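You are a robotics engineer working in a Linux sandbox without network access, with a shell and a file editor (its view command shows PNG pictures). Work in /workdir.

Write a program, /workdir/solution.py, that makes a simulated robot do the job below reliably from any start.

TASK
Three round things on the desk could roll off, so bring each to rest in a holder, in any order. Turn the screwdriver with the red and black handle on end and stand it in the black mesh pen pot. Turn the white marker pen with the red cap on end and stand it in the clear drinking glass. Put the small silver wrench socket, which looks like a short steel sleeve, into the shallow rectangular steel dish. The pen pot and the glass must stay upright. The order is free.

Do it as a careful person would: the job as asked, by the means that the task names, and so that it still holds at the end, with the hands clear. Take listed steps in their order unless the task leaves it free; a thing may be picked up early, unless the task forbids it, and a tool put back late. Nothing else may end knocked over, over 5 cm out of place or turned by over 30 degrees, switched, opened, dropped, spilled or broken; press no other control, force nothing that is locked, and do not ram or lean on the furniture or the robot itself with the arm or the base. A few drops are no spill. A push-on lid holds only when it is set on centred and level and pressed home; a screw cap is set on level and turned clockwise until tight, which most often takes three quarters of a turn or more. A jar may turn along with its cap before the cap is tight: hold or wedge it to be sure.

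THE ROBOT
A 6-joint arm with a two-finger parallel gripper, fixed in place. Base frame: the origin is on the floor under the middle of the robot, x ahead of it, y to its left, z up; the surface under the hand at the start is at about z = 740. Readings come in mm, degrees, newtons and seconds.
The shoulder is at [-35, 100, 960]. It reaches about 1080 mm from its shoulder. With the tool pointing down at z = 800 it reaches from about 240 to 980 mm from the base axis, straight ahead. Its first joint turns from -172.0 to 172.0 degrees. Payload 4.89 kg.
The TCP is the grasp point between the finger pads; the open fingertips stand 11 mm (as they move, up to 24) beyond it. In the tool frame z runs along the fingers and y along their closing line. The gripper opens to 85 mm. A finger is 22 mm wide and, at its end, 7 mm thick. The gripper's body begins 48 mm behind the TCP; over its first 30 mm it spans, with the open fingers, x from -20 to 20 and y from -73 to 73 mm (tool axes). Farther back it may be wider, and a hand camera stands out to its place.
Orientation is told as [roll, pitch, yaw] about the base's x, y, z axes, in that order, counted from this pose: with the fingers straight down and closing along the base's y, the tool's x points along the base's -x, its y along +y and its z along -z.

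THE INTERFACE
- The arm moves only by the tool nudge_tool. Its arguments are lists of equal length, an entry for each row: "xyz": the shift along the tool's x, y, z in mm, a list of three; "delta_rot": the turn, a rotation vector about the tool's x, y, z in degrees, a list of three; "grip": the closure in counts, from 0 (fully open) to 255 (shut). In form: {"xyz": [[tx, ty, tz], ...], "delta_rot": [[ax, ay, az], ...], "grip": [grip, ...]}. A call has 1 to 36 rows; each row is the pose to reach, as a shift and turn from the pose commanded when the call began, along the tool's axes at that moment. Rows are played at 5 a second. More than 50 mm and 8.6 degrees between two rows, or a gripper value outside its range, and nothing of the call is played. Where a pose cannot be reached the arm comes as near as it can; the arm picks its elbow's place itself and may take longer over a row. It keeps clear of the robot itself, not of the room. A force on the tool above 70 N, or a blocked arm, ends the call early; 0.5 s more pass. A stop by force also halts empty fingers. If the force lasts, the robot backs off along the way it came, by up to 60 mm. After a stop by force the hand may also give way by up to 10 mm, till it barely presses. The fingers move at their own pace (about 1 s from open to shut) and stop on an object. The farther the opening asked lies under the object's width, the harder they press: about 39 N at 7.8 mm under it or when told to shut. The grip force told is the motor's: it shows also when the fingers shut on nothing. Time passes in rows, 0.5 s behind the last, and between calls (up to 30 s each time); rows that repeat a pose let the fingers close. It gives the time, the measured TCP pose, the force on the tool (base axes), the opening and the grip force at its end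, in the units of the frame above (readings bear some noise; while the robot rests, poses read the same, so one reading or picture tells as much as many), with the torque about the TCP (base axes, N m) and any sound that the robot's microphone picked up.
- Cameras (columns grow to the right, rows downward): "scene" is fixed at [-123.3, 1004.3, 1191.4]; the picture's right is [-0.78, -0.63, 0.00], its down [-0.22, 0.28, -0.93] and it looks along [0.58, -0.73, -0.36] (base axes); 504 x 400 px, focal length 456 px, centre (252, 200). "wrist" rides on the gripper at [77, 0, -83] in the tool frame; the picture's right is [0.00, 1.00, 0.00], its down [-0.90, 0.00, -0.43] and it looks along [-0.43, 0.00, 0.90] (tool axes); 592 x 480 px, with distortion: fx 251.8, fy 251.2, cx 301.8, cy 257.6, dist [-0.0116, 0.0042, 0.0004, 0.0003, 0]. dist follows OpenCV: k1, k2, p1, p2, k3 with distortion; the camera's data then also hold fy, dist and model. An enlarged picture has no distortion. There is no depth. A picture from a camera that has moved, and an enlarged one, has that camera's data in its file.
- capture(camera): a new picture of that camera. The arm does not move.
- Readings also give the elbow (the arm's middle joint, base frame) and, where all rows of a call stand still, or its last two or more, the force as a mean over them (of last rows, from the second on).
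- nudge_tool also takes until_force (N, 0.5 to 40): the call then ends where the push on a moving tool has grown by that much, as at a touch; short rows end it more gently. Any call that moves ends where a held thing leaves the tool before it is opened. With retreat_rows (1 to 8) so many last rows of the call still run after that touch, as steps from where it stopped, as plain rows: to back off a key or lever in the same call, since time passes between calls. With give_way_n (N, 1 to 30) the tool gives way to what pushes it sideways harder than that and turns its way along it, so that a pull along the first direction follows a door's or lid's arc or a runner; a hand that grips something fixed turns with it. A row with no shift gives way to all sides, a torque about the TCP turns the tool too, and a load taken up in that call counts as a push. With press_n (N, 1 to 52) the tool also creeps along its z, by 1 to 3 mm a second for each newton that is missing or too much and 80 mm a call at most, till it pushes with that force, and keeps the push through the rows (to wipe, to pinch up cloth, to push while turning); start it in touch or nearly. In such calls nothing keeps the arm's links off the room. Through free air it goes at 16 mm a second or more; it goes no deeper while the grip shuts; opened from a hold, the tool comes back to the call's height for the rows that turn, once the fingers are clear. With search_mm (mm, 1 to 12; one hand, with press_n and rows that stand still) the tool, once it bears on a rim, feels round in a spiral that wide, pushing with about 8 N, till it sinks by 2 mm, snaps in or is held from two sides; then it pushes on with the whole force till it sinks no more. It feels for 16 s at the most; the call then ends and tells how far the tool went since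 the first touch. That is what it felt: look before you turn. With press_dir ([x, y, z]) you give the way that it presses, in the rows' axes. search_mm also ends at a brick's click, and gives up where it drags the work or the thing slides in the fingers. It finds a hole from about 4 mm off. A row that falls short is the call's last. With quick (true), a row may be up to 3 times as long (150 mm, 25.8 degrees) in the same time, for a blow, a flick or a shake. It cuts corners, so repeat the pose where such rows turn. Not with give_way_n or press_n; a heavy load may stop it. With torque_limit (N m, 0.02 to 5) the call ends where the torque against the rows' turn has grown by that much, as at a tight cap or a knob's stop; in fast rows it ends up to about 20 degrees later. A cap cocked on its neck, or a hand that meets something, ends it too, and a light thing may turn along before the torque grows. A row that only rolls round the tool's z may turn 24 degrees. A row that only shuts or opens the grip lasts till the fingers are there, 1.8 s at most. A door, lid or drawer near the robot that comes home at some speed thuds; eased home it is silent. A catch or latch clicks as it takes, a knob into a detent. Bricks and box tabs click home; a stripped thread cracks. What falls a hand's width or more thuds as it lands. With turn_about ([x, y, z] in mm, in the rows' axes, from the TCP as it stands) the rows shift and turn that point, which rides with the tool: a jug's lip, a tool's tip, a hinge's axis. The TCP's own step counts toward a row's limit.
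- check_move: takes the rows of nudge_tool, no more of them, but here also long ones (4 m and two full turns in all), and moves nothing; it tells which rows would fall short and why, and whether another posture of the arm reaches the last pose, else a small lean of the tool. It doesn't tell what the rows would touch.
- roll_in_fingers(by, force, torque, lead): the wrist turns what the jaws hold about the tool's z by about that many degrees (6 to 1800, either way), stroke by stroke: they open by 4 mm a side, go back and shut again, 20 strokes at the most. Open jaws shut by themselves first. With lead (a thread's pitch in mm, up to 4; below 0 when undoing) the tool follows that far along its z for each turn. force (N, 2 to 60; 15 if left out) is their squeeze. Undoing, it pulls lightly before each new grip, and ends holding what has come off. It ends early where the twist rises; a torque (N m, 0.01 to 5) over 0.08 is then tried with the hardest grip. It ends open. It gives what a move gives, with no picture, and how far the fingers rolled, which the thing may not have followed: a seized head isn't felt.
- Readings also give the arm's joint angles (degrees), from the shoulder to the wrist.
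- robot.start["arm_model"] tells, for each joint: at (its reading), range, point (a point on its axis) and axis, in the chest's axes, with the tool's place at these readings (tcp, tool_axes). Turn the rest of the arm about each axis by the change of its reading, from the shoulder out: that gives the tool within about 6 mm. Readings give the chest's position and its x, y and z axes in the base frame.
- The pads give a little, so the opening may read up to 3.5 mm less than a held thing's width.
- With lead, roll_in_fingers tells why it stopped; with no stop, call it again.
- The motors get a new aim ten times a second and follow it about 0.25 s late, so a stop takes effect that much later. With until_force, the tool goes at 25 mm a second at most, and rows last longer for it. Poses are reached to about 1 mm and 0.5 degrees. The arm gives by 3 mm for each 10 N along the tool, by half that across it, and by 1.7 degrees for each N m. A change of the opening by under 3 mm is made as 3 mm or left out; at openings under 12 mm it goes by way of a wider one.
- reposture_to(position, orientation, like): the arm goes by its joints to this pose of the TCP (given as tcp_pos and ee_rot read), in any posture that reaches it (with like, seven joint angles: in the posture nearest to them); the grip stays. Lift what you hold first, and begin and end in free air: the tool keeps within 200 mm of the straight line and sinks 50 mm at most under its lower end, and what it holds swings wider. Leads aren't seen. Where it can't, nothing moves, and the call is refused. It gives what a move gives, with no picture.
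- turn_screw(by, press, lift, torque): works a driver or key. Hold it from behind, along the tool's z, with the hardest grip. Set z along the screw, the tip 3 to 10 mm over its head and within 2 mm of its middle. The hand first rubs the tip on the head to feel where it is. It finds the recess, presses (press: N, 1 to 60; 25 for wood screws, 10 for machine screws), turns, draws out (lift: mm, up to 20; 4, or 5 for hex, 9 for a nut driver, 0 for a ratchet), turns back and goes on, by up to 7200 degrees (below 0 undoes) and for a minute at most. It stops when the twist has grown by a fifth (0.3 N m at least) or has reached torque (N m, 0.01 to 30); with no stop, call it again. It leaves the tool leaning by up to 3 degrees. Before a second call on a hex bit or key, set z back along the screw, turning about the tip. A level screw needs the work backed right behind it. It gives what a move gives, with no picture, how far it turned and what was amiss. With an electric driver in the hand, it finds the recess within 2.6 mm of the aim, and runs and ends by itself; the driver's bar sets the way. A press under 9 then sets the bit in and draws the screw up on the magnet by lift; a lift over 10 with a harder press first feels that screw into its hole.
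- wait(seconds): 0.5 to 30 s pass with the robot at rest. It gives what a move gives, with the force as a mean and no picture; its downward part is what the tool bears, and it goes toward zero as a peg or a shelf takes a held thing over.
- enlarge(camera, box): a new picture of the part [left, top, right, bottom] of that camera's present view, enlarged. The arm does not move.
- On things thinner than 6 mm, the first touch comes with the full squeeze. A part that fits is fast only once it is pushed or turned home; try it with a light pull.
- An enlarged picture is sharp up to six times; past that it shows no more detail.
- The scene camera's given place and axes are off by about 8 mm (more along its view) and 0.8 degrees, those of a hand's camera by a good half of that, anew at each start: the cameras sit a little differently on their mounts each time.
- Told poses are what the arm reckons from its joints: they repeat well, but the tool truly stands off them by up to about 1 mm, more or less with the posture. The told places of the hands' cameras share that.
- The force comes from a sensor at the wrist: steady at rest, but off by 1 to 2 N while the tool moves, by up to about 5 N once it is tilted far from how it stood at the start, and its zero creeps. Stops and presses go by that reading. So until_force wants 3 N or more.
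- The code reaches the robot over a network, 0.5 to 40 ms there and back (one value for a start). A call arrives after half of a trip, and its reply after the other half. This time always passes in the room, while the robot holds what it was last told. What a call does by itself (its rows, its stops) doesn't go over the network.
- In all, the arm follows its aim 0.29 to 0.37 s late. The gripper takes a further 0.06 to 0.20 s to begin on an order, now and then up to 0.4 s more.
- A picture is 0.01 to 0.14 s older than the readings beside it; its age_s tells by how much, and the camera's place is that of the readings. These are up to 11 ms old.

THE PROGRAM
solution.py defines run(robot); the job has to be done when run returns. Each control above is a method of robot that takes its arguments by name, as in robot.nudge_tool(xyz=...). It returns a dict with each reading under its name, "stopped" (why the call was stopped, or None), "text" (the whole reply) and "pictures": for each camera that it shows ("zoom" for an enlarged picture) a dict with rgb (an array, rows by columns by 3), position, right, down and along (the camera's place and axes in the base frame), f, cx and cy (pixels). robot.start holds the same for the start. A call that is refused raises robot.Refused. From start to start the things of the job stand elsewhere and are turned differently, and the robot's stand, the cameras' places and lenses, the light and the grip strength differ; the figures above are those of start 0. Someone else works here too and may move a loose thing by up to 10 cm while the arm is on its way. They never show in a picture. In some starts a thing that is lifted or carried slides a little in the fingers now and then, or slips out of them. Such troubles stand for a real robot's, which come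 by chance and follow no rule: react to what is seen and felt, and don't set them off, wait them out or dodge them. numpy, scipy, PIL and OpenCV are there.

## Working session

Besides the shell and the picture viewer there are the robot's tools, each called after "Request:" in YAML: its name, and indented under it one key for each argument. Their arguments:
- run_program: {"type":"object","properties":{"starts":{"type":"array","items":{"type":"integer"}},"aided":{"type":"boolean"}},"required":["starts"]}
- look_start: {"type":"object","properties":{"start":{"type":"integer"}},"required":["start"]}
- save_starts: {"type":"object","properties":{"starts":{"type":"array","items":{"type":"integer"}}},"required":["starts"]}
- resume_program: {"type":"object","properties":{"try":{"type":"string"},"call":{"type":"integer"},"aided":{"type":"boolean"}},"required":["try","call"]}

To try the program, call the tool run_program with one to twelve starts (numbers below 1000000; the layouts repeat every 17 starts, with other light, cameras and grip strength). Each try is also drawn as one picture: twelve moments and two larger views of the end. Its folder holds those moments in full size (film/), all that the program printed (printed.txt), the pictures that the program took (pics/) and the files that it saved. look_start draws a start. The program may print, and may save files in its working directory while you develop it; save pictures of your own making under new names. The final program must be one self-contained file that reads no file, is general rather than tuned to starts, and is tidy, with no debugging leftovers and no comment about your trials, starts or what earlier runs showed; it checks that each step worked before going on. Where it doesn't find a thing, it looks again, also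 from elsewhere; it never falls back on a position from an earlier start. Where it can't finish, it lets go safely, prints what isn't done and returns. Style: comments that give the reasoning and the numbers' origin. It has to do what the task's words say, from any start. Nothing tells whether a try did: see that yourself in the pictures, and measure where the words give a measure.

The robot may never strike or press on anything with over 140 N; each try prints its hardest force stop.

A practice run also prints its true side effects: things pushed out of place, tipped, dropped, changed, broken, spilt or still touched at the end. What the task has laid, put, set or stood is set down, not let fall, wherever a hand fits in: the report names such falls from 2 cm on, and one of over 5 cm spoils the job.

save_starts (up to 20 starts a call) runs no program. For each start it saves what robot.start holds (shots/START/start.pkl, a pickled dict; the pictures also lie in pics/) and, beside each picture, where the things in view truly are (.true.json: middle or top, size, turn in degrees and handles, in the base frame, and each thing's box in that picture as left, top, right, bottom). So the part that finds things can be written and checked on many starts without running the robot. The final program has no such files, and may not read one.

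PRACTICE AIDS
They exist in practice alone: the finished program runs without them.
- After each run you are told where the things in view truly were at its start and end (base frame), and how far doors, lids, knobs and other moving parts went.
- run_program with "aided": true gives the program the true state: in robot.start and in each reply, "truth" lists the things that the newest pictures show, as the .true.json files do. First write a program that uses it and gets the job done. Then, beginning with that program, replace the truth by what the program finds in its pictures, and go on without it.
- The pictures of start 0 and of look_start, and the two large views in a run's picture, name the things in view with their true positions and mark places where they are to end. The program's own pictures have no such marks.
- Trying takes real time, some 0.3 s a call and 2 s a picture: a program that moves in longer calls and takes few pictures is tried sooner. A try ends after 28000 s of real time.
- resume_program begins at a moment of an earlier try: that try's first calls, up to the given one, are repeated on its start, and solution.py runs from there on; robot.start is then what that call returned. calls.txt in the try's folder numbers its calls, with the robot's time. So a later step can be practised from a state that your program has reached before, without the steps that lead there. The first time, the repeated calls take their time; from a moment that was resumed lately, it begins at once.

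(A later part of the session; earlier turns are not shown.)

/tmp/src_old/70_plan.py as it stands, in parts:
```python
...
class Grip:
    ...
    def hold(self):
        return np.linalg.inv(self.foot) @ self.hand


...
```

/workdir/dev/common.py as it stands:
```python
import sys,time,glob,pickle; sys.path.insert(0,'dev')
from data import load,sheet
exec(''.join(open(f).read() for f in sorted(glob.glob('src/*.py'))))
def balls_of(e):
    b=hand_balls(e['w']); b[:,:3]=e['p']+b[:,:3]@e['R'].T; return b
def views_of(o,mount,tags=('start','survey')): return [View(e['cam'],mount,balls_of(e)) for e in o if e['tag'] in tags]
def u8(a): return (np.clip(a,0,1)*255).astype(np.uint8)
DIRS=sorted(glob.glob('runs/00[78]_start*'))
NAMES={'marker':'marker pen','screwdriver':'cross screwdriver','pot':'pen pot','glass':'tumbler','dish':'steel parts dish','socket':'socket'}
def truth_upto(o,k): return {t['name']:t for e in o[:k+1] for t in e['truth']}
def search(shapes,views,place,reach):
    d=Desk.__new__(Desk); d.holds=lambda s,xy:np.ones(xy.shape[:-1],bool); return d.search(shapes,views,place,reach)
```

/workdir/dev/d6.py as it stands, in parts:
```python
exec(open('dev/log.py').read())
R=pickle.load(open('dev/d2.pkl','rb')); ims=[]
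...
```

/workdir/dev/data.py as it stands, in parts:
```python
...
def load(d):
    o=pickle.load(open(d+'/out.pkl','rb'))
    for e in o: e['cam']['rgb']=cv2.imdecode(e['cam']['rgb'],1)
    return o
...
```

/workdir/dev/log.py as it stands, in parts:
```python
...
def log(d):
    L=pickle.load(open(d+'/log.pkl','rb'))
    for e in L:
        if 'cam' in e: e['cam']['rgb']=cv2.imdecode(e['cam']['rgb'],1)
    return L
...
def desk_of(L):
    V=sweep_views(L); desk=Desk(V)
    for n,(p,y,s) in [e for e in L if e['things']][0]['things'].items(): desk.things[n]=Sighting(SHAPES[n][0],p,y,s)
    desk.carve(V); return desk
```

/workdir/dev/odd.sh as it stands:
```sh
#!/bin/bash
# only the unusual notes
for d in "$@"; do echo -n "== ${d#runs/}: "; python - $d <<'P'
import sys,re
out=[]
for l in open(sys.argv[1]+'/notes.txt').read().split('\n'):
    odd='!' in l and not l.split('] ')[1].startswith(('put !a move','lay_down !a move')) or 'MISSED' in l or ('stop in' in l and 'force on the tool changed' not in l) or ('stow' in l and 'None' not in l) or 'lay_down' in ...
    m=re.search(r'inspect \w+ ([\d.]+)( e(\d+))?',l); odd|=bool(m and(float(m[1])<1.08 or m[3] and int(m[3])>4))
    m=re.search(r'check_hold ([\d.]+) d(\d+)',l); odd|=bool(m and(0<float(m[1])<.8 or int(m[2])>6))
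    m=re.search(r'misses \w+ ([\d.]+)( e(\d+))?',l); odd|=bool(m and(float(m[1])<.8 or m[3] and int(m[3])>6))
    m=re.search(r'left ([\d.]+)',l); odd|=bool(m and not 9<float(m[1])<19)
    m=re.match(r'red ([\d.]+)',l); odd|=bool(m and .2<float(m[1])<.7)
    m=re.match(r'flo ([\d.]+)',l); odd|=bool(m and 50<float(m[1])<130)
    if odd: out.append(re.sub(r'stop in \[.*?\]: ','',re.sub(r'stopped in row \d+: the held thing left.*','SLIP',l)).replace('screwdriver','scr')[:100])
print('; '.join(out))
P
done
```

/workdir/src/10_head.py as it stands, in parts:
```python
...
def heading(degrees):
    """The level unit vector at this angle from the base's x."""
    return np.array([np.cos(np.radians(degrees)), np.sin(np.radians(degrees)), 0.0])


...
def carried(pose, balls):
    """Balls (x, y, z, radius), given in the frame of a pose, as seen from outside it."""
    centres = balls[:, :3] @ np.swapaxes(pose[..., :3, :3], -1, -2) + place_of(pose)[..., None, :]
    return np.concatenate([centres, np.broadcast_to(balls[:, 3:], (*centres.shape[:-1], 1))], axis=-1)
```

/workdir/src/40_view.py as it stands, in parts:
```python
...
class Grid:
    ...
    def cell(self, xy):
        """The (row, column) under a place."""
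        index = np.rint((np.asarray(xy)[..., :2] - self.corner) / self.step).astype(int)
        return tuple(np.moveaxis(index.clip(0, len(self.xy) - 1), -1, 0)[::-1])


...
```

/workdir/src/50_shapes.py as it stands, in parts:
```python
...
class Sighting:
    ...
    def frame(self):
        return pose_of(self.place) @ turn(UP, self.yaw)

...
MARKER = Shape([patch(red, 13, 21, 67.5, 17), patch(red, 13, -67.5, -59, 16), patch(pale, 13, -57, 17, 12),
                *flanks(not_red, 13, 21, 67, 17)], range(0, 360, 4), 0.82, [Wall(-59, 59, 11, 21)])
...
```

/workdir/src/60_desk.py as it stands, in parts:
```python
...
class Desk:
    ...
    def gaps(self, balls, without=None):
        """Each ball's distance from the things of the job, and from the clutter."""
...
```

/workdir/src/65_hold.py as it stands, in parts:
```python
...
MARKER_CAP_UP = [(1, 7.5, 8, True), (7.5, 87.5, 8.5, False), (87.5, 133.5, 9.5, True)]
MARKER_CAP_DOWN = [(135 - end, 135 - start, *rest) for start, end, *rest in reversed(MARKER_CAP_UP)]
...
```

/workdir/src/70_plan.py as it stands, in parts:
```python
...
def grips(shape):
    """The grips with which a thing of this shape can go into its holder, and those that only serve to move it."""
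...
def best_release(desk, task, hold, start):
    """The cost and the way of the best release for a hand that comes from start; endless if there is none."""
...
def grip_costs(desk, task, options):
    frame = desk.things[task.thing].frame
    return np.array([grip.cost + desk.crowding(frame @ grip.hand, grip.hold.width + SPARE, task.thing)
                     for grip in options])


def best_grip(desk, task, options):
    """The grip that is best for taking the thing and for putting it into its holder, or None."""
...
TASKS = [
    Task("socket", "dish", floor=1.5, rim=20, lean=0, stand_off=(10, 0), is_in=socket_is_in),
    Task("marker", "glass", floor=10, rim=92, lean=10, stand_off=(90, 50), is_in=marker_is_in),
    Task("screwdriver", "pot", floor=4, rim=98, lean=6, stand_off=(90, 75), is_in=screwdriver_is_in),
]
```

Request:
run_program:
  starts: [103,104,105,106,107,108,109,110,111,112]
  aided: false

```text
start 103: the program ran to its end; ended at 285 s after 166 calls; force stops 0; side effects: none; picture: runs/018_start103/film.png
truly, at the start (base frame, mm): cross screwdriver middle [902.0, 250.0, 755.0], turned -49.0 degrees; pen pot middle [569.0, 333.0, 789.0], turned 21.0 degrees; marker pen middle [419.0, 628.0, 749.0], turned 64.0 degrees; tumbler middle [482.0, 491.0, 786.0], turned 48.0 degrees; socket middle [651.0, 488.0, 754.0], turned -116.0 degrees; steel parts dish middle [857.0, 143.0, 750.0], turned -12.0 degrees
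truly, at the end (base frame, mm): cross screwdriver middle [572.0, 327.0, 845.0], turned -49.0 degrees; pen pot middle [569.0, 333.0, 789.0], turned 21.0 degrees; marker pen middle [483.0, 470.0, 816.0], turned -82.0 degrees; tumbler middle [482.0, 491.0, 786.0], turned 48.0 degrees; socket middle [860.0, 142.0, 757.0], turned -125.0 degrees; steel parts dish middle [857.0, 143.0, 750.0], turned -12.0 degrees; transmitter power switch middle [769.0, 564.0, 790.0], slid to 0.0 (shut 0.0, open 10.0); kitchen scale tare button middle [597.0, 646.0, 759.0], slid to -0.0 (shut 0.0, open 2.0); throttle stick middle [757.0, 612.0, 806.0], turned to -26.0 degrees (shut -26.0, open 26.0); elevator stick middle [834.0, 555.0, 810.0], turned to 0.0 degrees (shut 0.0, open 26.0); radio transmitter middle [802.0, 589.0, 768.0], turned -45.0 degrees; rudder gimbal middle [767.0, 622.0, 777.0], turned to 0.0 degrees (shut 0.0, open 26.0); aileron gimbal middle [834.0, 555.0, 777.0], turned to 0.0 degrees (shut 0.0, open 26.0)
truly, parts that move: elevator stick turns from 0 (shut) to 26 (open) degrees: 0 at the start, 0 to 0 on the way, 0 at the end; throttle stick turns from -26 (shut) to 26 (open) degrees: -26 at the start, -26 to -26 on the way, -26 at the end; aileron gimbal turns from 0 (shut) to 26 (open) degrees: 0 at the start, 0 to 0 on the way, 0 at the end; rudder gimbal turns from 0 (shut) to 26 (open) degrees: 0 at the start, 0 to 0 on the way, 0 at the end; checker step key slides from 0 (shut) to 2 (open) mm: -0 at the start, -0 to -0 on the way, -0 at the end; kitchen scale tare button slides from 0 (shut) to 2 (open) mm: -0 at the start, -0 to -0 on the way, -0 at the end; transmitter power switch slides from 0 (shut) to 10 (open) mm: 0 at the start, 0 to 0 on the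 way, 0 at the end; motor hold switch turns from -18 (shut) to 18 (open) degrees: 18 at the start, 18 to 18 on the way, 18 at the end

start 104: the program ran to its end; ended at 325 s after 191 calls; force stops 0; side effects: none; picture: runs/018_start104/film.png
truly, at the start (base frame, mm): cross screwdriver middle [785.0, 247.0, 755.0], turned -69.0 degrees; pen pot middle [499.0, 472.0, 789.0], turned 99.0 degrees; marker pen middle [132.0, 764.0, 749.0], turned -136.0 degrees; tumbler middle [303.0, 566.0, 786.0], turned -38.0 degrees; socket middle [561.0, 406.0, 754.0], turned -10.0 degrees; steel parts dish middle [629.0, 339.0, 750.0], turned -119.0 degrees
truly, at the end (base frame, mm): cross screwdriver middle [492.0, 478.0, 845.0], turned 106.0 degrees; pen pot middle [499.0, 472.0, 789.0], turned 99.0 degrees; marker pen middle [284.0, 570.0, 817.0], turned 174.0 degrees; tumbler middle [303.0, 566.0, 786.0], turned -38.0 degrees; socket middle [630.0, 337.0, 757.0], turned 19.0 degrees; steel parts dish middle [629.0, 339.0, 750.0], turned -119.0 degrees; transmitter power switch middle [698.0, 564.0, 790.0], slid to 0.0 (shut 0.0, open 10.0); throttle stick middle [687.0, 612.0, 806.0], turned to -26.0 degrees (shut -26.0, open 26.0); kitchen scale tare button middle [526.0, 646.0, 759.0], slid to -0.0 (shut 0.0, open 2.0); elevator stick middle [763.0, 555.0, 810.0], turned to 0.0 degrees (shut 0.0, open 26.0); radio transmitter middle [731.0, 589.0, 768.0], turned -45.0 degrees; rudder gimbal middle [697.0, 622.0, 777.0], turned to 0.0 degrees (shut 0.0, open 26.0); aileron gimbal middle [763.0, 555.0, 777.0], turned to 0.0 degrees (shut 0.0, open 26.0); motor hold switch middle [809.0, 574.0, 804.0], turned to 18.0 degrees (shut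 -18.0, open 18.0); kitchen scale middle [548.0, 746.0, 749.0], turned -45.0 degrees; cell checker middle [841.0, 403.0, 749.0], turned -45.0 degrees
truly, parts that move: checker step key slides from 0 (shut) to 2 (open) mm: -0 at the start, -0 to -0 on the way, -0 at the end; elevator stick turns from 0 (shut) to 26 (open) degrees: 0 at the start, 0 to 0 on the way, 0 at the end; aileron gimbal turns from 0 (shut) to 26 (open) degrees: 0 at the start, 0 to 0 on the way, 0 at the end; rudder gimbal turns from 0 (shut) to 26 (open) degrees: 0 at the start, 0 to 0 on the way, 0 at the end; steel box latch turns from 0 (shut) to 110 (open) degrees: -0 at the start, -0 to -0 on the way, -0 at the end; transmitter power switch slides from 0 (shut) to 10 (open) mm: 0 at the start, 0 to 0 on the way, 0 at the end; throttle stick turns from -26 (shut) to 26 (open) degrees: -26 at the start, -26 to -26 on the way, -26 at the end; kitchen scale tare button slides from 0 (shut) to 2 (open) mm: -0 at the start, -0 to -0 on the way, -0 at the end

start 105: the program ran to its end; ended at 315 s after 180 calls; force stops 0; side effects: none; picture: runs/018_start105/film.png
truly, at the start (base frame, mm): cross screwdriver middle [557.0, 283.0, 755.0], turned -136.0 degrees; pen pot middle [514.0, 419.0, 789.0], turned -56.0 degrees; marker pen middle [252.0, 645.0, 749.0], turned 104.0 degrees; tumbler middle [394.0, 578.0, 786.0], turned -10.0 degrees; socket middle [387.0, 328.0, 754.0], turned 40.0 degrees; steel parts dish middle [761.0, 95.0, 750.0], turned 145.0 degrees; kitchen scale tare button middle [526.0, 576.0, 759.0], slid to -0.0 (shut 0.0, open 2.0); kitchen scale middle [548.0, 675.0, 749.0], turned -45.0 degrees
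truly, at the end (base frame, mm): cross screwdriver middle [508.0, 427.0, 845.0], turned 96.0 degrees; pen pot middle [514.0, 419.0, 789.0], turned -56.0 degrees; marker pen middle [405.0, 580.0, 812.0], turned 15.0 degrees; tumbler middle [394.0, 578.0, 786.0], turned -10.0 degrees; socket middle [761.0, 94.0, 757.0], turned 10.0 degrees; steel parts dish middle [761.0, 95.0, 750.0], turned 145.0 degrees; transmitter power switch middle [698.0, 493.0, 790.0], slid to 0.0 (shut 0.0, open 10.0); throttle stick middle [687.0, 541.0, 806.0], turned to -26.0 degrees (shut -26.0, open 26.0); kitchen scale tare button middle [526.0, 576.0, 759.0], slid to -0.0 (shut 0.0, open 2.0); elevator stick middle [763.0, 484.0, 810.0], turned to 0.0 degrees (shut 0.0, open 26.0); radio transmitter middle [731.0, 519.0, 768.0], turned -45.0 degrees; rudder gimbal middle [697.0, 551.0, 777.0], turned to 0.0 degrees (shut 0.0, open 26.0); aileron gimbal middle [763.0, 484.0, 777.0], turned to 0.0 degrees (shut 0.0, open 26.0); motor hold switch middle [809.0, 504.0, 804.0], turned to 18.0 degrees (shut -18.0, open 18.0); kitchen scale middle [548.0, 675.0, 749.0], turned -45.0 degrees; steel box latch middle [717.0, 689.0, 817.0], turned to -0.0 degrees (shut 0.0, open 110.0)
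truly, parts that move: kitchen scale tare button slides from 0 (shut) to 2 (open) mm: -0 at the start, -0 to -0 on the way, -0 at the end; elevator stick turns from 0 (shut) to 26 (open) degrees: 0 at the start, 0 to 0 on the way, 0 at the end; aileron gimbal turns from 0 (shut) to 26 (open) degrees: 0 at the start, 0 to 0 on the way, 0 at the end; throttle stick turns from -26 (shut) to 26 (open) degrees: -26 at the start, -26 to -26 on the way, -26 at the end; rudder gimbal turns from 0 (shut) to 26 (open) degrees: 0 at the start, 0 to 0 on the way, 0 at the end; transmitter power switch slides from 0 (shut) to 10 (open) mm: 0 at the start, 0 to 0 on the way, 0 at the end; checker step key slides from 0 (shut) to 2 (open) mm: -0 at the start, -0 to -0 on the way, -0 at the end; motor hold switch turns from -18 (shut) to 18 (open) degrees: 18 at the start, 18 to 18 on the way, 18 at the end

start 106: the program ran to its end; ended at 283 s after 162 calls; force stops 0; side effects: none; picture: runs/018_start106/film.png
truly, at the start (base frame, mm): cross screwdriver middle [877.0, 143.0, 755.0], turned 154.0 degrees; pen pot middle [409.0, 388.0, 789.0], turned -142.0 degrees; marker pen middle [309.0, 581.0, 749.0], turned 152.0 degrees; tumbler middle [510.0, 293.0, 786.0], turned 106.0 degrees; socket middle [635.0, 320.0, 754.0], turned -132.0 degrees; steel parts dish middle [749.0, 46.0, 750.0], turned 67.0 degrees
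truly, at the end (base frame, mm): cross screwdriver middle [407.0, 397.0, 845.0], turned 101.0 degrees; pen pot middle [408.0, 388.0, 789.0], turned -142.0 degrees; marker pen middle [508.0, 281.0, 812.0], turned 85.0 degrees; tumbler middle [510.0, 293.0, 786.0], turned 106.0 degrees; socket middle [750.0, 46.0, 757.0], turned -141.0 degrees; steel parts dish middle [749.0, 46.0, 750.0], turned 67.0 degrees; kitchen scale tare button middle [561.0, 540.0, 759.0], slid to -0.0 (shut 0.0, open 2.0); throttle stick middle [722.0, 506.0, 806.0], turned to -26.0 degrees (shut -26.0, open 26.0); transmitter power switch middle [733.0, 458.0, 790.0], slid to 0.0 (shut 0.0, open 10.0); kitchen scale middle [583.0, 640.0, 749.0], turned -45.0 degrees; rudder gimbal middle [732.0, 516.0, 777.0], turned to 0.0 degrees (shut 0.0, open 26.0); radio transmitter middle [766.0, 484.0, 768.0], turned -45.0 degrees
truly, parts that move: elevator stick turns from 0 (shut) to 26 (open) degrees: 0 at the start, 0 to 0 on the way, 0 at the end; throttle stick turns from -26 (shut) to 26 (open) degrees: -26 at the start, -26 to -26 on the way, -26 at the end; aileron gimbal turns from 0 (shut) to 26 (open) degrees: 0 at the start, 0 to 0 on the way, 0 at the end; rudder gimbal turns from 0 (shut) to 26 (open) degrees: 0 at the start, 0 to 0 on the way, 0 at the end; kitchen scale tare button slides from 0 (shut) to 2 (open) mm: -0 at the start, -0 to -0 on the way, -0 at the end; transmitter power switch slides from 0 (shut) to 10 (open) mm: 0 at the start, 0 to 0 on the way, 0 at the end; checker step key slides from 0 (shut) to 2 (open) mm: -0 at the start, -0 to -0 on the way, -0 at the end; motor hold switch turns from -18 (shut) to 18 (open) degrees: 18 at the start, 18 to 18 on the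 way, 18 at the end

start 107: the program ran to its end; ended at 316 s after 181 calls; force stops 0; side effects: none; picture: runs/018_start107/film.png
truly, at the start (base frame, mm): cross screwdriver middle [619.0, 236.0, 755.0], turned -137.0 degrees; pen pot middle [582.0, 364.0, 789.0], turned 96.0 degrees; marker pen middle [277.0, 612.0, 749.0], turned 105.0 degrees; tumbler middle [385.0, 529.0, 786.0], turned -169.0 degrees; socket middle [513.0, 457.0, 754.0], turned -26.0 degrees; steel parts dish middle [695.0, 73.0, 750.0], turned 49.0 degrees
truly, at the end (base frame, mm): cross screwdriver middle [580.0, 373.0, 845.0], turned 85.0 degrees; pen pot middle [582.0, 364.0, 789.0], turned 96.0 degrees; marker pen middle [405.0, 533.0, 817.0], turned 12.0 degrees; tumbler middle [385.0, 529.0, 786.0], turned -169.0 degrees; socket middle [694.0, 72.0, 757.0], turned -151.0 degrees; steel parts dish middle [695.0, 73.0, 750.0], turned 49.0 degrees; transmitter power switch middle [698.0, 493.0, 790.0], slid to 0.0 (shut 0.0, open 10.0); elevator stick middle [763.0, 484.0, 810.0], turned to 0.0 degrees (shut 0.0, open 26.0); throttle stick middle [687.0, 541.0, 806.0], turned to -26.0 degrees (shut -26.0, open 26.0); radio transmitter middle [731.0, 519.0, 768.0], turned -45.0 degrees; aileron gimbal middle [763.0, 484.0, 777.0], turned to 0.0 degrees (shut 0.0, open 26.0); rudder gimbal middle [697.0, 551.0, 777.0], turned to 0.0 degrees (shut 0.0, open 26.0); motor hold switch middle [809.0, 504.0, 804.0], turned to 18.0 degrees (shut -18.0, open 18.0); kitchen scale tare button middle [526.0, 576.0, 759.0], slid to -0.0 (shut 0.0, open 2.0); checker step key middle [849.0, 300.0, 759.0], slid to -0.0 (shut 0.0, open 2.0); cell checker middle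 [841.0, 332.0, 749.0], turned -45.0 degrees
truly, parts that move: checker step key slides from 0 (shut) to 2 (open) mm: -0 at the start, -0 to -0 on the way, -0 at the end; elevator stick turns from 0 (shut) to 26 (open) degrees: 0 at the start, 0 to 0 on the way, 0 at the end; transmitter power switch slides from 0 (shut) to 10 (open) mm: 0 at the start, 0 to 0 on the way, 0 at the end; aileron gimbal turns from 0 (shut) to 26 (open) degrees: 0 at the start, 0 to 0 on the way, 0 at the end; throttle stick turns from -26 (shut) to 26 (open) degrees: -26 at the start, -26 to -26 on the way, -26 at the end; rudder gimbal turns from 0 (shut) to 26 (open) degrees: 0 at the start, 0 to 0 on the way, 0 at the end; kitchen scale tare button slides from 0 (shut) to 2 (open) mm: -0 at the start, -0 to -0 on the way, -0 at the end; motor hold switch turns from -18 (shut) to 18 (open) degrees: 18 at the start, 18 to 18 on the way, 18 at the end

start 108: the program ran to its end; ended at 301 s after 176 calls; force stops 0; side effects: none; picture: runs/018_start108/film.png
truly, at the start (base frame, mm): cross screwdriver middle [753.0, 258.0, 755.0], turned -75.0 degrees; pen pot middle [482.0, 291.0, 789.0], turned -46.0 degrees; marker pen middle [203.0, 667.0, 749.0], turned -32.0 degrees; tumbler middle [426.0, 540.0, 786.0], turned 20.0 degrees; socket middle [693.0, 35.0, 754.0], turned -55.0 degrees; steel parts dish middle [635.0, 141.0, 750.0], turned 109.0 degrees
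truly, at the end (base frame, mm): cross screwdriver middle [480.0, 299.0, 845.0], turned 91.0 degrees; pen pot middle [482.0, 291.0, 789.0], turned -46.0 degrees; marker pen middle [446.0, 541.0, 817.0], turned 10.0 degrees; tumbler middle [426.0, 540.0, 786.0], turned 20.0 degrees; socket middle [634.0, 140.0, 757.0], turned -50.0 degrees; steel parts dish middle [635.0, 141.0, 750.0], turned 109.0 degrees; transmitter power switch middle [698.0, 493.0, 790.0], slid to 0.0 (shut 0.0, open 10.0); throttle stick middle [687.0, 541.0, 806.0], turned to -26.0 degrees (shut -26.0, open 26.0); elevator stick middle [763.0, 484.0, 810.0], turned to 0.0 degrees (shut 0.0, open 26.0); radio transmitter middle [731.0, 519.0, 768.0], turned -45.0 degrees; aileron gimbal middle [763.0, 484.0, 777.0], turned to 0.0 degrees (shut 0.0, open 26.0); rudder gimbal middle [697.0, 551.0, 777.0], turned to 0.0 degrees (shut 0.0, open 26.0)
truly, parts that move: checker step key slides from 0 (shut) to 2 (open) mm: -0 at the start, -0 to -0 on the way, -0 at the end; elevator stick turns from 0 (shut) to 26 (open) degrees: 0 at the start, 0 to 0 on the way, 0 at the end; aileron gimbal turns from 0 (shut) to 26 (open) degrees: 0 at the start, 0 to 0 on the way, 0 at the end; throttle stick turns from -26 (shut) to 26 (open) degrees: -26 at the start, -26 to -26 on the way, -26 at the end; motor hold switch turns from -18 (shut) to 18 (open) degrees: 18 at the start, 18 to 18 on the way, 18 at the end; rudder gimbal turns from 0 (shut) to 26 (open) degrees: 0 at the start, 0 to 0 on the way, 0 at the end; transmitter power switch slides from 0 (shut) to 10 (open) mm: 0 at the start, 0 to 0 on the way, 0 at the end; steel box latch turns from 0 (shut) to 110 (open) degrees: -0 at the start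, -0 to -0 on the way, -0 at the end

start 109: the program ran to its end; ended at 276 s after 160 calls; force stops 0; side effects: none; picture: runs/018_start109/film.png
truly, at the start (base frame, mm): cross screwdriver middle [886.0, 177.0, 755.0], turned 46.0 degrees; pen pot middle [619.0, 427.0, 789.0], turned 57.0 degrees; marker pen middle [399.0, 549.0, 749.0], turned 127.0 degrees; tumbler middle [528.0, 579.0, 786.0], turned 0.0 degrees; socket middle [575.0, 503.0, 754.0], turned 146.0 degrees; steel parts dish middle [762.0, 347.0, 750.0], turned 93.0 degrees
truly, at the end (base frame, mm): cross screwdriver middle [610.0, 419.0, 845.0], turned -128.0 degrees; pen pot middle [619.0, 427.0, 789.0], turned 57.0 degrees; marker pen middle [537.0, 585.0, 812.0], turned 27.0 degrees; tumbler middle [528.0, 579.0, 786.0], turned 0.0 degrees; socket middle [759.0, 346.0, 757.0], turned -165.0 degrees; steel parts dish middle [762.0, 347.0, 750.0], turned 93.0 degrees; transmitter power switch middle [769.0, 564.0, 790.0], slid to 0.0 (shut 0.0, open 10.0); throttle stick middle [757.0, 612.0, 806.0], turned to -26.0 degrees (shut -26.0, open 26.0); kitchen scale tare button middle [597.0, 646.0, 759.0], slid to -0.0 (shut 0.0, open 2.0); elevator stick middle [834.0, 555.0, 810.0], turned to 0.0 degrees (shut 0.0, open 26.0); radio transmitter middle [802.0, 589.0, 768.0], turned -45.0 degrees; rudder gimbal middle [767.0, 622.0, 777.0], turned to 0.0 degrees (shut 0.0, open 26.0); aileron gimbal middle [834.0, 555.0, 777.0], turned to 0.0 degrees (shut 0.0, open 26.0); motor hold switch middle [880.0, 574.0, 804.0], turned to 18.0 degrees (shut -18.0, open 18.0); kitchen scale middle [619.0, 746.0, 749.0], turned -45.0 degrees; cell checker middle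 [912.0, 403.0, 749.0], turned -45.0 degrees
truly, parts that move: checker step key slides from 0 (shut) to 2 (open) mm: -0 at the start, -0 to -0 on the way, -0 at the end; elevator stick turns from 0 (shut) to 26 (open) degrees: 0 at the start, 0 to 0 on the way, 0 at the end; throttle stick turns from -26 (shut) to 26 (open) degrees: -26 at the start, -26 to -26 on the way, -26 at the end; aileron gimbal turns from 0 (shut) to 26 (open) degrees: 0 at the start, 0 to 0 on the way, 0 at the end; motor hold switch turns from -18 (shut) to 18 (open) degrees: 18 at the start, 18 to 18 on the way, 18 at the end; rudder gimbal turns from 0 (shut) to 26 (open) degrees: 0 at the start, 0 to 0 on the way, 0 at the end; kitchen scale tare button slides from 0 (shut) to 2 (open) mm: -0 at the start, -0 to -0 on the way, -0 at the end; transmitter power switch slides from 0 (shut) to 10 (open) mm: 0 at the start, 0 to 0 on the way, 0 at the end

start 110: the program ran to its end; ended at 302 s after 179 calls; force stops 0; side effects: none; picture: runs/018_start110/film.png
truly, at the start (base frame, mm): cross screwdriver middle [656.0, 279.0, 755.0], turned 162.0 degrees; pen pot middle [599.0, 460.0, 789.0], turned -40.0 degrees; marker pen middle [232.0, 789.0, 749.0], turned 88.0 degrees; tumbler middle [351.0, 611.0, 786.0], turned 130.0 degrees; socket middle [440.0, 472.0, 754.0], turned -163.0 degrees; steel parts dish middle [846.0, 110.0, 750.0], turned 157.0 degrees
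truly, at the end (base frame, mm): cross screwdriver middle [603.0, 458.0, 845.0], turned -35.0 degrees; pen pot middle [599.0, 460.0, 789.0], turned -40.0 degrees; marker pen middle [363.0, 594.0, 817.0], turned 126.0 degrees; tumbler middle [351.0, 611.0, 786.0], turned 130.0 degrees; socket middle [846.0, 109.0, 757.0], turned 157.0 degrees; steel parts dish middle [846.0, 110.0, 750.0], turned 157.0 degrees; transmitter power switch middle [698.0, 564.0, 790.0], slid to 0.0 (shut 0.0, open 10.0); throttle stick middle [687.0, 612.0, 806.0], turned to -26.0 degrees (shut -26.0, open 26.0); elevator stick middle [763.0, 555.0, 810.0], turned to 0.0 degrees (shut 0.0, open 26.0); radio transmitter middle [731.0, 589.0, 768.0], turned -45.0 degrees; rudder gimbal middle [697.0, 622.0, 777.0], turned to 0.0 degrees (shut 0.0, open 26.0); kitchen scale tare button middle [526.0, 646.0, 759.0], slid to -0.0 (shut 0.0, open 2.0); aileron gimbal middle [763.0, 555.0, 777.0], turned to 0.0 degrees (shut 0.0, open 26.0); motor hold switch middle [809.0, 574.0, 804.0], turned to 18.0 degrees (shut -18.0, open 18.0); steel box latch middle [717.0, 760.0, 817.0], turned to -0.0 degrees (shut 0.0, open 110.0); kitchen scale middle [548.0, 746.0, 749.0], turned -45.0 degrees
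truly, parts that move: aileron gimbal turns from 0 (shut) to 26 (open) degrees: 0 at the start, 0 to 0 on the way, 0 at the end; rudder gimbal turns from 0 (shut) to 26 (open) degrees: 0 at the start, 0 to 0 on the way, 0 at the end; checker step key slides from 0 (shut) to 2 (open) mm: -0 at the start, -0 to -0 on the way, -0 at the end; steel box latch turns from 0 (shut) to 110 (open) degrees: -0 at the start, -0 to -0 on the way, -0 at the end; transmitter power switch slides from 0 (shut) to 10 (open) mm: 0 at the start, 0 to 0 on the way, 0 at the end; throttle stick turns from -26 (shut) to 26 (open) degrees: -26 at the start, -26 to -26 on the way, -26 at the end; kitchen scale tare button slides from 0 (shut) to 2 (open) mm: -0 at the start, -0 to -0 on the way, -0 at the end; elevator stick turns from 0 (shut) to 26 (open) degrees: 0 at the start, 0 to 0 on the way, 0 at the end

start 111: the program ran to its end; ended at 365 s after 212 calls; force stops 0; side effects: none; picture: runs/018_start111/film.png
truly, at the start (base frame, mm): cross screwdriver middle [817.0, 200.0, 755.0], turned -48.0 degrees; pen pot middle [556.0, 238.0, 789.0], turned 46.0 degrees; marker pen middle [263.0, 658.0, 749.0], turned -30.0 degrees; tumbler middle [582.0, 354.0, 786.0], turned -141.0 degrees; socket middle [460.0, 285.0, 754.0], turned 146.0 degrees; steel parts dish middle [808.0, 66.0, 750.0], turned 110.0 degrees
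truly, at the end (base frame, mm): cross screwdriver middle [560.0, 230.0, 845.0], turned -60.0 degrees; pen pot middle [556.0, 238.0, 789.0], turned 46.0 degrees; marker pen middle [568.0, 368.0, 817.0], turned -48.0 degrees; tumbler middle [582.0, 354.0, 786.0], turned -141.0 degrees; socket middle [810.0, 66.0, 757.0], turned 128.0 degrees; steel parts dish middle [808.0, 66.0, 750.0], turned 110.0 degrees; elevator stick middle [763.0, 484.0, 810.0], turned to 0.0 degrees (shut 0.0, open 26.0); throttle stick middle [687.0, 541.0, 806.0], turned to -26.0 degrees (shut -26.0, open 26.0); radio transmitter middle [731.0, 519.0, 768.0], turned -45.0 degrees; aileron gimbal middle [763.0, 484.0, 777.0], turned to 0.0 degrees (shut 0.0, open 26.0); checker step key middle [849.0, 300.0, 759.0], slid to -0.0 (shut 0.0, open 2.0); kitchen scale tare button middle [526.0, 576.0, 759.0], slid to -0.0 (shut 0.0, open 2.0); rudder gimbal middle [697.0, 551.0, 777.0], turned to 0.0 degrees (shut 0.0, open 26.0); cell checker middle [841.0, 332.0, 749.0], turned -45.0 degrees; motor hold switch middle [809.0, 504.0, 804.0], turned to 18.0 degrees (shut -18.0, open 18.0)
truly, parts that move: elevator stick turns from 0 (shut) to 26 (open) degrees: 0 at the start, 0 to 0 on the way, 0 at the end; aileron gimbal turns from 0 (shut) to 26 (open) degrees: 0 at the start, 0 to 0 on the way, 0 at the end; throttle stick turns from -26 (shut) to 26 (open) degrees: -26 at the start, -26 to -26 on the way, -26 at the end; rudder gimbal turns from 0 (shut) to 26 (open) degrees: 0 at the start, 0 to 0 on the way, 0 at the end; kitchen scale tare button slides from 0 (shut) to 2 (open) mm: -0 at the start, -0 to -0 on the way, -0 at the end; transmitter power switch slides from 0 (shut) to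 10 (open) mm: 0 at the start, 0 to 0 on the way, 0 at the end; checker step key slides from 0 (shut) to 2 (open) mm: -0 at the start, -0 to -0 on the way, -0 at the end; motor hold switch turns from -18 (shut) to 18 (open) degrees: 18 at the start, 18 to 18 on the way, 18 at the end

start 112: the program ran to its end; ended at 294 s after 174 calls; force stops 0; side effects: none; picture: runs/018_start112/film.png
truly, at the start (base frame, mm): cross screwdriver middle [742.0, 233.0, 755.0], turned 33.0 degrees; pen pot middle [612.0, 447.0, 789.0], turned -156.0 degrees; marker pen middle [236.0, 583.0, 749.0], turned 91.0 degrees; tumbler middle [408.0, 511.0, 786.0], turned -127.0 degrees; socket middle [662.0, 266.0, 754.0], turned -24.0 degrees; steel parts dish middle [776.0, 89.0, 750.0], turned -64.0 degrees
truly, at the end (base frame, mm): cross screwdriver middle [607.0, 442.0, 845.0], turned -119.0 degrees; pen pot middle [612.0, 447.0, 789.0], turned -156.0 degrees; marker pen middle [413.0, 492.0, 817.0], turned -77.0 degrees; tumbler middle [408.0, 511.0, 786.0], turned -127.0 degrees; socket middle [776.0, 90.0, 757.0], turned -101.0 degrees; steel parts dish middle [776.0, 89.0, 750.0], turned -64.0 degrees; transmitter power switch middle [698.0, 564.0, 790.0], slid to 0.0 (shut 0.0, open 10.0); throttle stick middle [686.0, 612.0, 806.0], turned to -26.0 degrees (shut -26.0, open 26.0); elevator stick middle [763.0, 555.0, 810.0], turned to 0.0 degrees (shut 0.0, open 26.0); radio transmitter middle [731.0, 590.0, 768.0], turned -45.0 degrees; rudder gimbal middle [696.0, 622.0, 777.0], turned to 0.0 degrees (shut 0.0, open 26.0); aileron gimbal middle [763.0, 555.0, 777.0], turned to 0.0 degrees (shut 0.0, open 26.0); kitchen scale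 tare button middle [526.0, 647.0, 759.0], slid to -0.0 (shut 0.0, open 2.0); motor hold switch middle [809.0, 575.0, 804.0], turned to 18.0 degrees (shut -18.0, open 18.0); cell checker middle [841.0, 403.0, 749.0], turned -45.0 degrees; checker step key middle [848.0, 371.0, 759.0], slid to -0.0 (shut 0.0, open 2.0)
truly, parts that move: elevator stick turns from 0 (shut) to 26 (open) degrees: 0 at the start, 0 to 0 on the way, 0 at the end; aileron gimbal turns from 0 (shut) to 26 (open) degrees: 0 at the start, 0 to 0 on the way, 0 at the end; rudder gimbal turns from 0 (shut) to 26 (open) degrees: 0 at the start, 0 to 0 on the way, 0 at the end; checker step key slides from 0 (shut) to 2 (open) mm: -0 at the start, -0 to -0 on the way, -0 at the end; steel box latch turns from 0 (shut) to 110 (open) degrees: -0 at the start, -0 to -0 on the way, -0 at the end; transmitter power switch slides from 0 (shut) to 10 (open) mm: 0 at the start, 0 to 0 on the way, 0 at the end; throttle stick turns from -26 (shut) to 26 (open) degrees: -26 at the start, -26 to -26 on the way, -26 at the end; kitchen scale tare button slides from 0 (shut) to 2 (open) mm: -0 at the start, -0 to -0 on the way, -0 at the end
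```

```bash
cd /workdir && dev/odd.sh runs/018_*; cat runs/018_*/printed.txt
```

```text
== 018_start103: 
== 018_start104: [36] misses pot 1.62 MISSED; [36] take !the pot was not where it had been; [50] take !the socket was not where it had been
== 018_start105: [74] take !the marker was not where it had been
== 018_start106: [82] check_hold !the marker slid in the fingers; [82] put !the marker slid in the fingers; red 0.6700000166893005; red 0.6100000143051147
== 018_start107: [34] take !the socket was not where it had been
== 018_start108: [34] take !the socket was not where it had been
== 018_start109: 
== 018_start110: [75] take !the marker was not where it had been; [140] misses pot 0.93 MISSED; [140] put !the pot was not where it had been
== 018_start111: [81] SLIP; [105] take !the marker was not where it had been; [132] check_hold !the marker slid in the fingers; [132] put !the marker slid in the fingers
== 018_start112: [74] take !the marker was not where it had been
```

View /workdir/runs/018_start111/film.png

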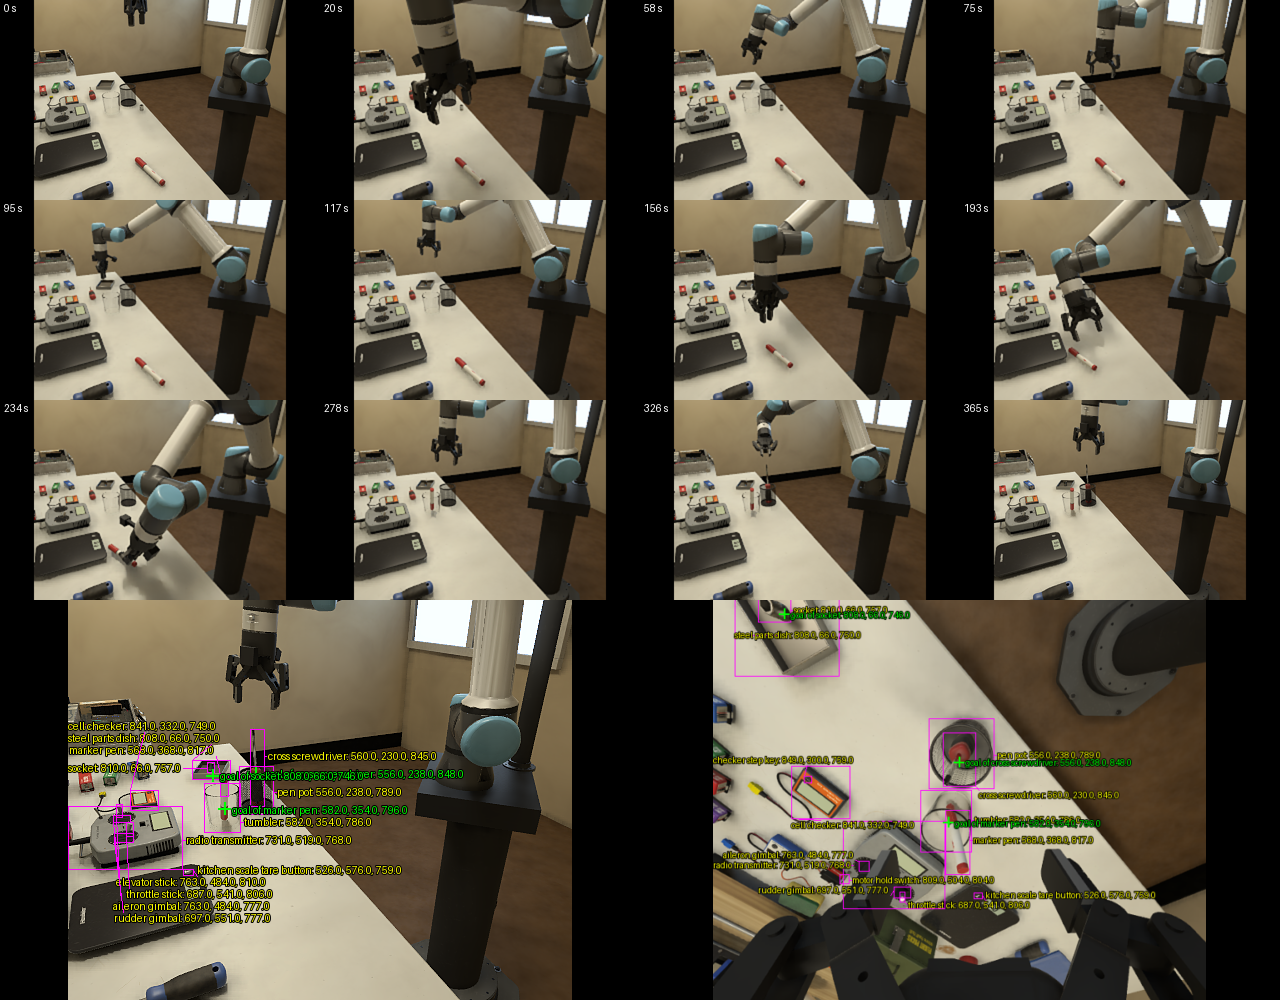

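```bash
cd /workdir && ls start0 start0/pics shots | head -30; grep -rl -i goal start0 shots/0 runs/018_start111 2>/dev/null | head; python - <<'E'
import json,glob
f=sorted(glob.glob('shots/*/pics/*scene*.true.json'))[0]
d=json.load(open(f))
L=d if isinstance(d,list) else d.get('things',d)
for t in L:
    if t['name'] in ('cross screwdriver','marker pen','socket','tumbler','pen pot','steel parts dish'): print(t)
E
ls runs/018_start111 runs/018_start111/film
```

```text
shots:
0
1
10
11
12
13
14
15
16
2
3
4
5
6
7
8
9

start0:
pics

start0/pics:
000_scene.json
000_scene.png
000_wrist.json
000_wrist.png
runs/018_start111/solution.py
{'name': 'cross screwdriver', 'centre': [842.0, 315.0, 755.0], 'size': [204.0, 34.0, 31.0], 'yaw': -23.0, 'tilt': 0, 'foot_top_z': [740.0, 771.0], 'handles': [[790.0, 337.0, 755.0]], 'box': [129, 195, 153, 221]}
{'name': 'pen pot', 'centre': [553.0, 386.0, 789.0], 'size': [80.0, 80.0, 98.0], 'yaw': -15.0, 'tilt': 0, 'foot_top_z': [740.0, 838.0], 'box': [172, 201, 211, 252]}
{'name': 'marker pen', 'centre': [298.0, 610.0, 749.0], 'size': [135.0, 20.0, 18.0], 'yaw': 143.0, 'tilt': 0, 'foot_top_z': [740.0, 758.0], 'box': [191, 312, 214, 375]}
{'name': 'tumbler', 'centre': [470.0, 472.0, 786.0], 'size': [80.0, 78.0, 92.0], 'yaw': -144.0, 'tilt': 0, 'foot_top_z': [740.0, 832.0], 'box': [167, 225, 209, 284]}
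{'name': 'socket', 'centre': [794.0, 193.0, 754.0], 'size': [19.0, 18.0, 28.0], 'yaw': -18.0, 'tilt': 0, 'foot_top_z': [740.0, 768.0], 'box': [180, 191, 187, 202]}
{'name': 'steel parts dish', 'centre': [964.0, 168.0, 750.0], 'size': [120.0, 90.0, 20.0], 'yaw': -150.0, 'tilt': 0, 'foot_top_z': [740.0, 760.0], 'box': [128, 175, 176, 192]}
runs/018_start111:
calls.txt
film
film.png
log.pkl
notes.txt
pics
printed.txt
solution.py

runs/018_start111/film:
00_0s.png
01_20s.png
02_58s.png
03_75s.png
04_95s.png
05_117s.png
06_156s.png
07_193s.png
08_234s.png
09_278s.png
10_326s.png
11_365s.png
```

```bash
cd /workdir && cat > dev/c1.py <<'E'
exec(open('dev/log.py').read())
from multiprocessing import Pool
def one(d):
    cv2.setNumThreads(1)
    L=log(d); desk=desk_of(L); task=TASKS[1]; rng=np.random.default_rng(1); out=[]
    base=desk.things['marker']
    for k in range(4):
        if k:
            for _ in range(100):
                s=replace(base,place=base.place+rng.uniform(30,100)*heading(rng.uniform(0,360)),yaw=base.yaw+rng.uniform(-40,40))
                body=carried(s.frame,np.array([(x,0,9,9.) for x in range(-60,61,10)]))
                if (np.min(desk.gaps(body,'marker'),axis=0)>5).all() and (desk.inland[desk.grid.cell(body)]>25).all(): break
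            desk.things['marker']=s
        row=[]
        for bands in (MARKER_CAP_UP,MARKER_CAP_DOWN):
            opts=[g for g in grips(MARKER)[0] if g.hold.bands is bands]
            g=best_grip(desk,task,opts)
            row.append(np.inf if g is None else float(grip_costs(desk,task,[g])[0]+best_release(desk,task,g.hold,desk.things['marker'].frame@g.hand)[0]))
        out.append(np.round(row,1).tolist())
    return d[-3:],out
ds=sorted(glob.glob('runs/018_*'))+[f'runs/016_start{k}' for k in range(45,51)]+['runs/017_start34']
for r in Pool(2).map(one,ds): print(*r)
E
time python dev/c1.py
```

```text
103 [[2.3, 2.5], [4.5, 6.3], [3.1, inf], [2.2, 2.3]]
104 [[1.7, 2.2], [1.7, 1.8], [1.8, 3.7], [1.7, 2.8]]
105 [[1.6, 2.0], [1.9, 2.7], [2.6, 1.5], [1.7, 1.6]]
106 [[2.1, 1.8], [2.1, 2.3], [2.2, 1.8], [2.1, 1.8]]
107 [[1.8, 5.1], [1.9, inf], [2.3, 1.6], [1.8, 1.6]]
108 [[1.6, 1.8], [1.6, 1.7], [1.6, 1.8], [1.6, 1.8]]
109 [[1.7, 1.8], [inf, 1.7], [1.6, 1.8], [1.7, 1.6]]
110 [[3.6, 1.8], [inf, 2.6], [4.6, 1.9], [2.8, 1.8]]
111 [[1.7, 1.9], [1.7, 2.0], [2.1, 2.0], [1.7, 2.0]]
112 [[1.8, 1.7], [1.9, 1.8], [1.8, 1.6], [1.8, 1.6]]
t45 [[1.8, 1.8], [3.9, 1.7], [1.7, 1.9], [1.7, 1.9]]
t46 [[1.6, 1.7], [1.5, 1.9], [1.6, 1.6], [1.5, 1.7]]
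t47 [[1.7, 1.8], [1.8, 4.1], [1.8, 3.6], [1.8, 1.8]]
t48 [[1.7, 1.8], [6.7, 1.6], [1.5, 1.7], [3.9, 1.6]]
t49 [[7.0, 1.8], [3.6, 1.9], [2.7, 1.8], [4.8, 1.7]]
t50 [[1.8, 2.0], [2.3, 2.0], [1.7, 2.7], [1.7, 2.2]]
t34 [[2.0, 1.8], [2.0, 2.9], [2.1, 1.7], [2.0, 1.7]]
real	0m36.105s
user	1m6.021s
sys	0m2.200s
```

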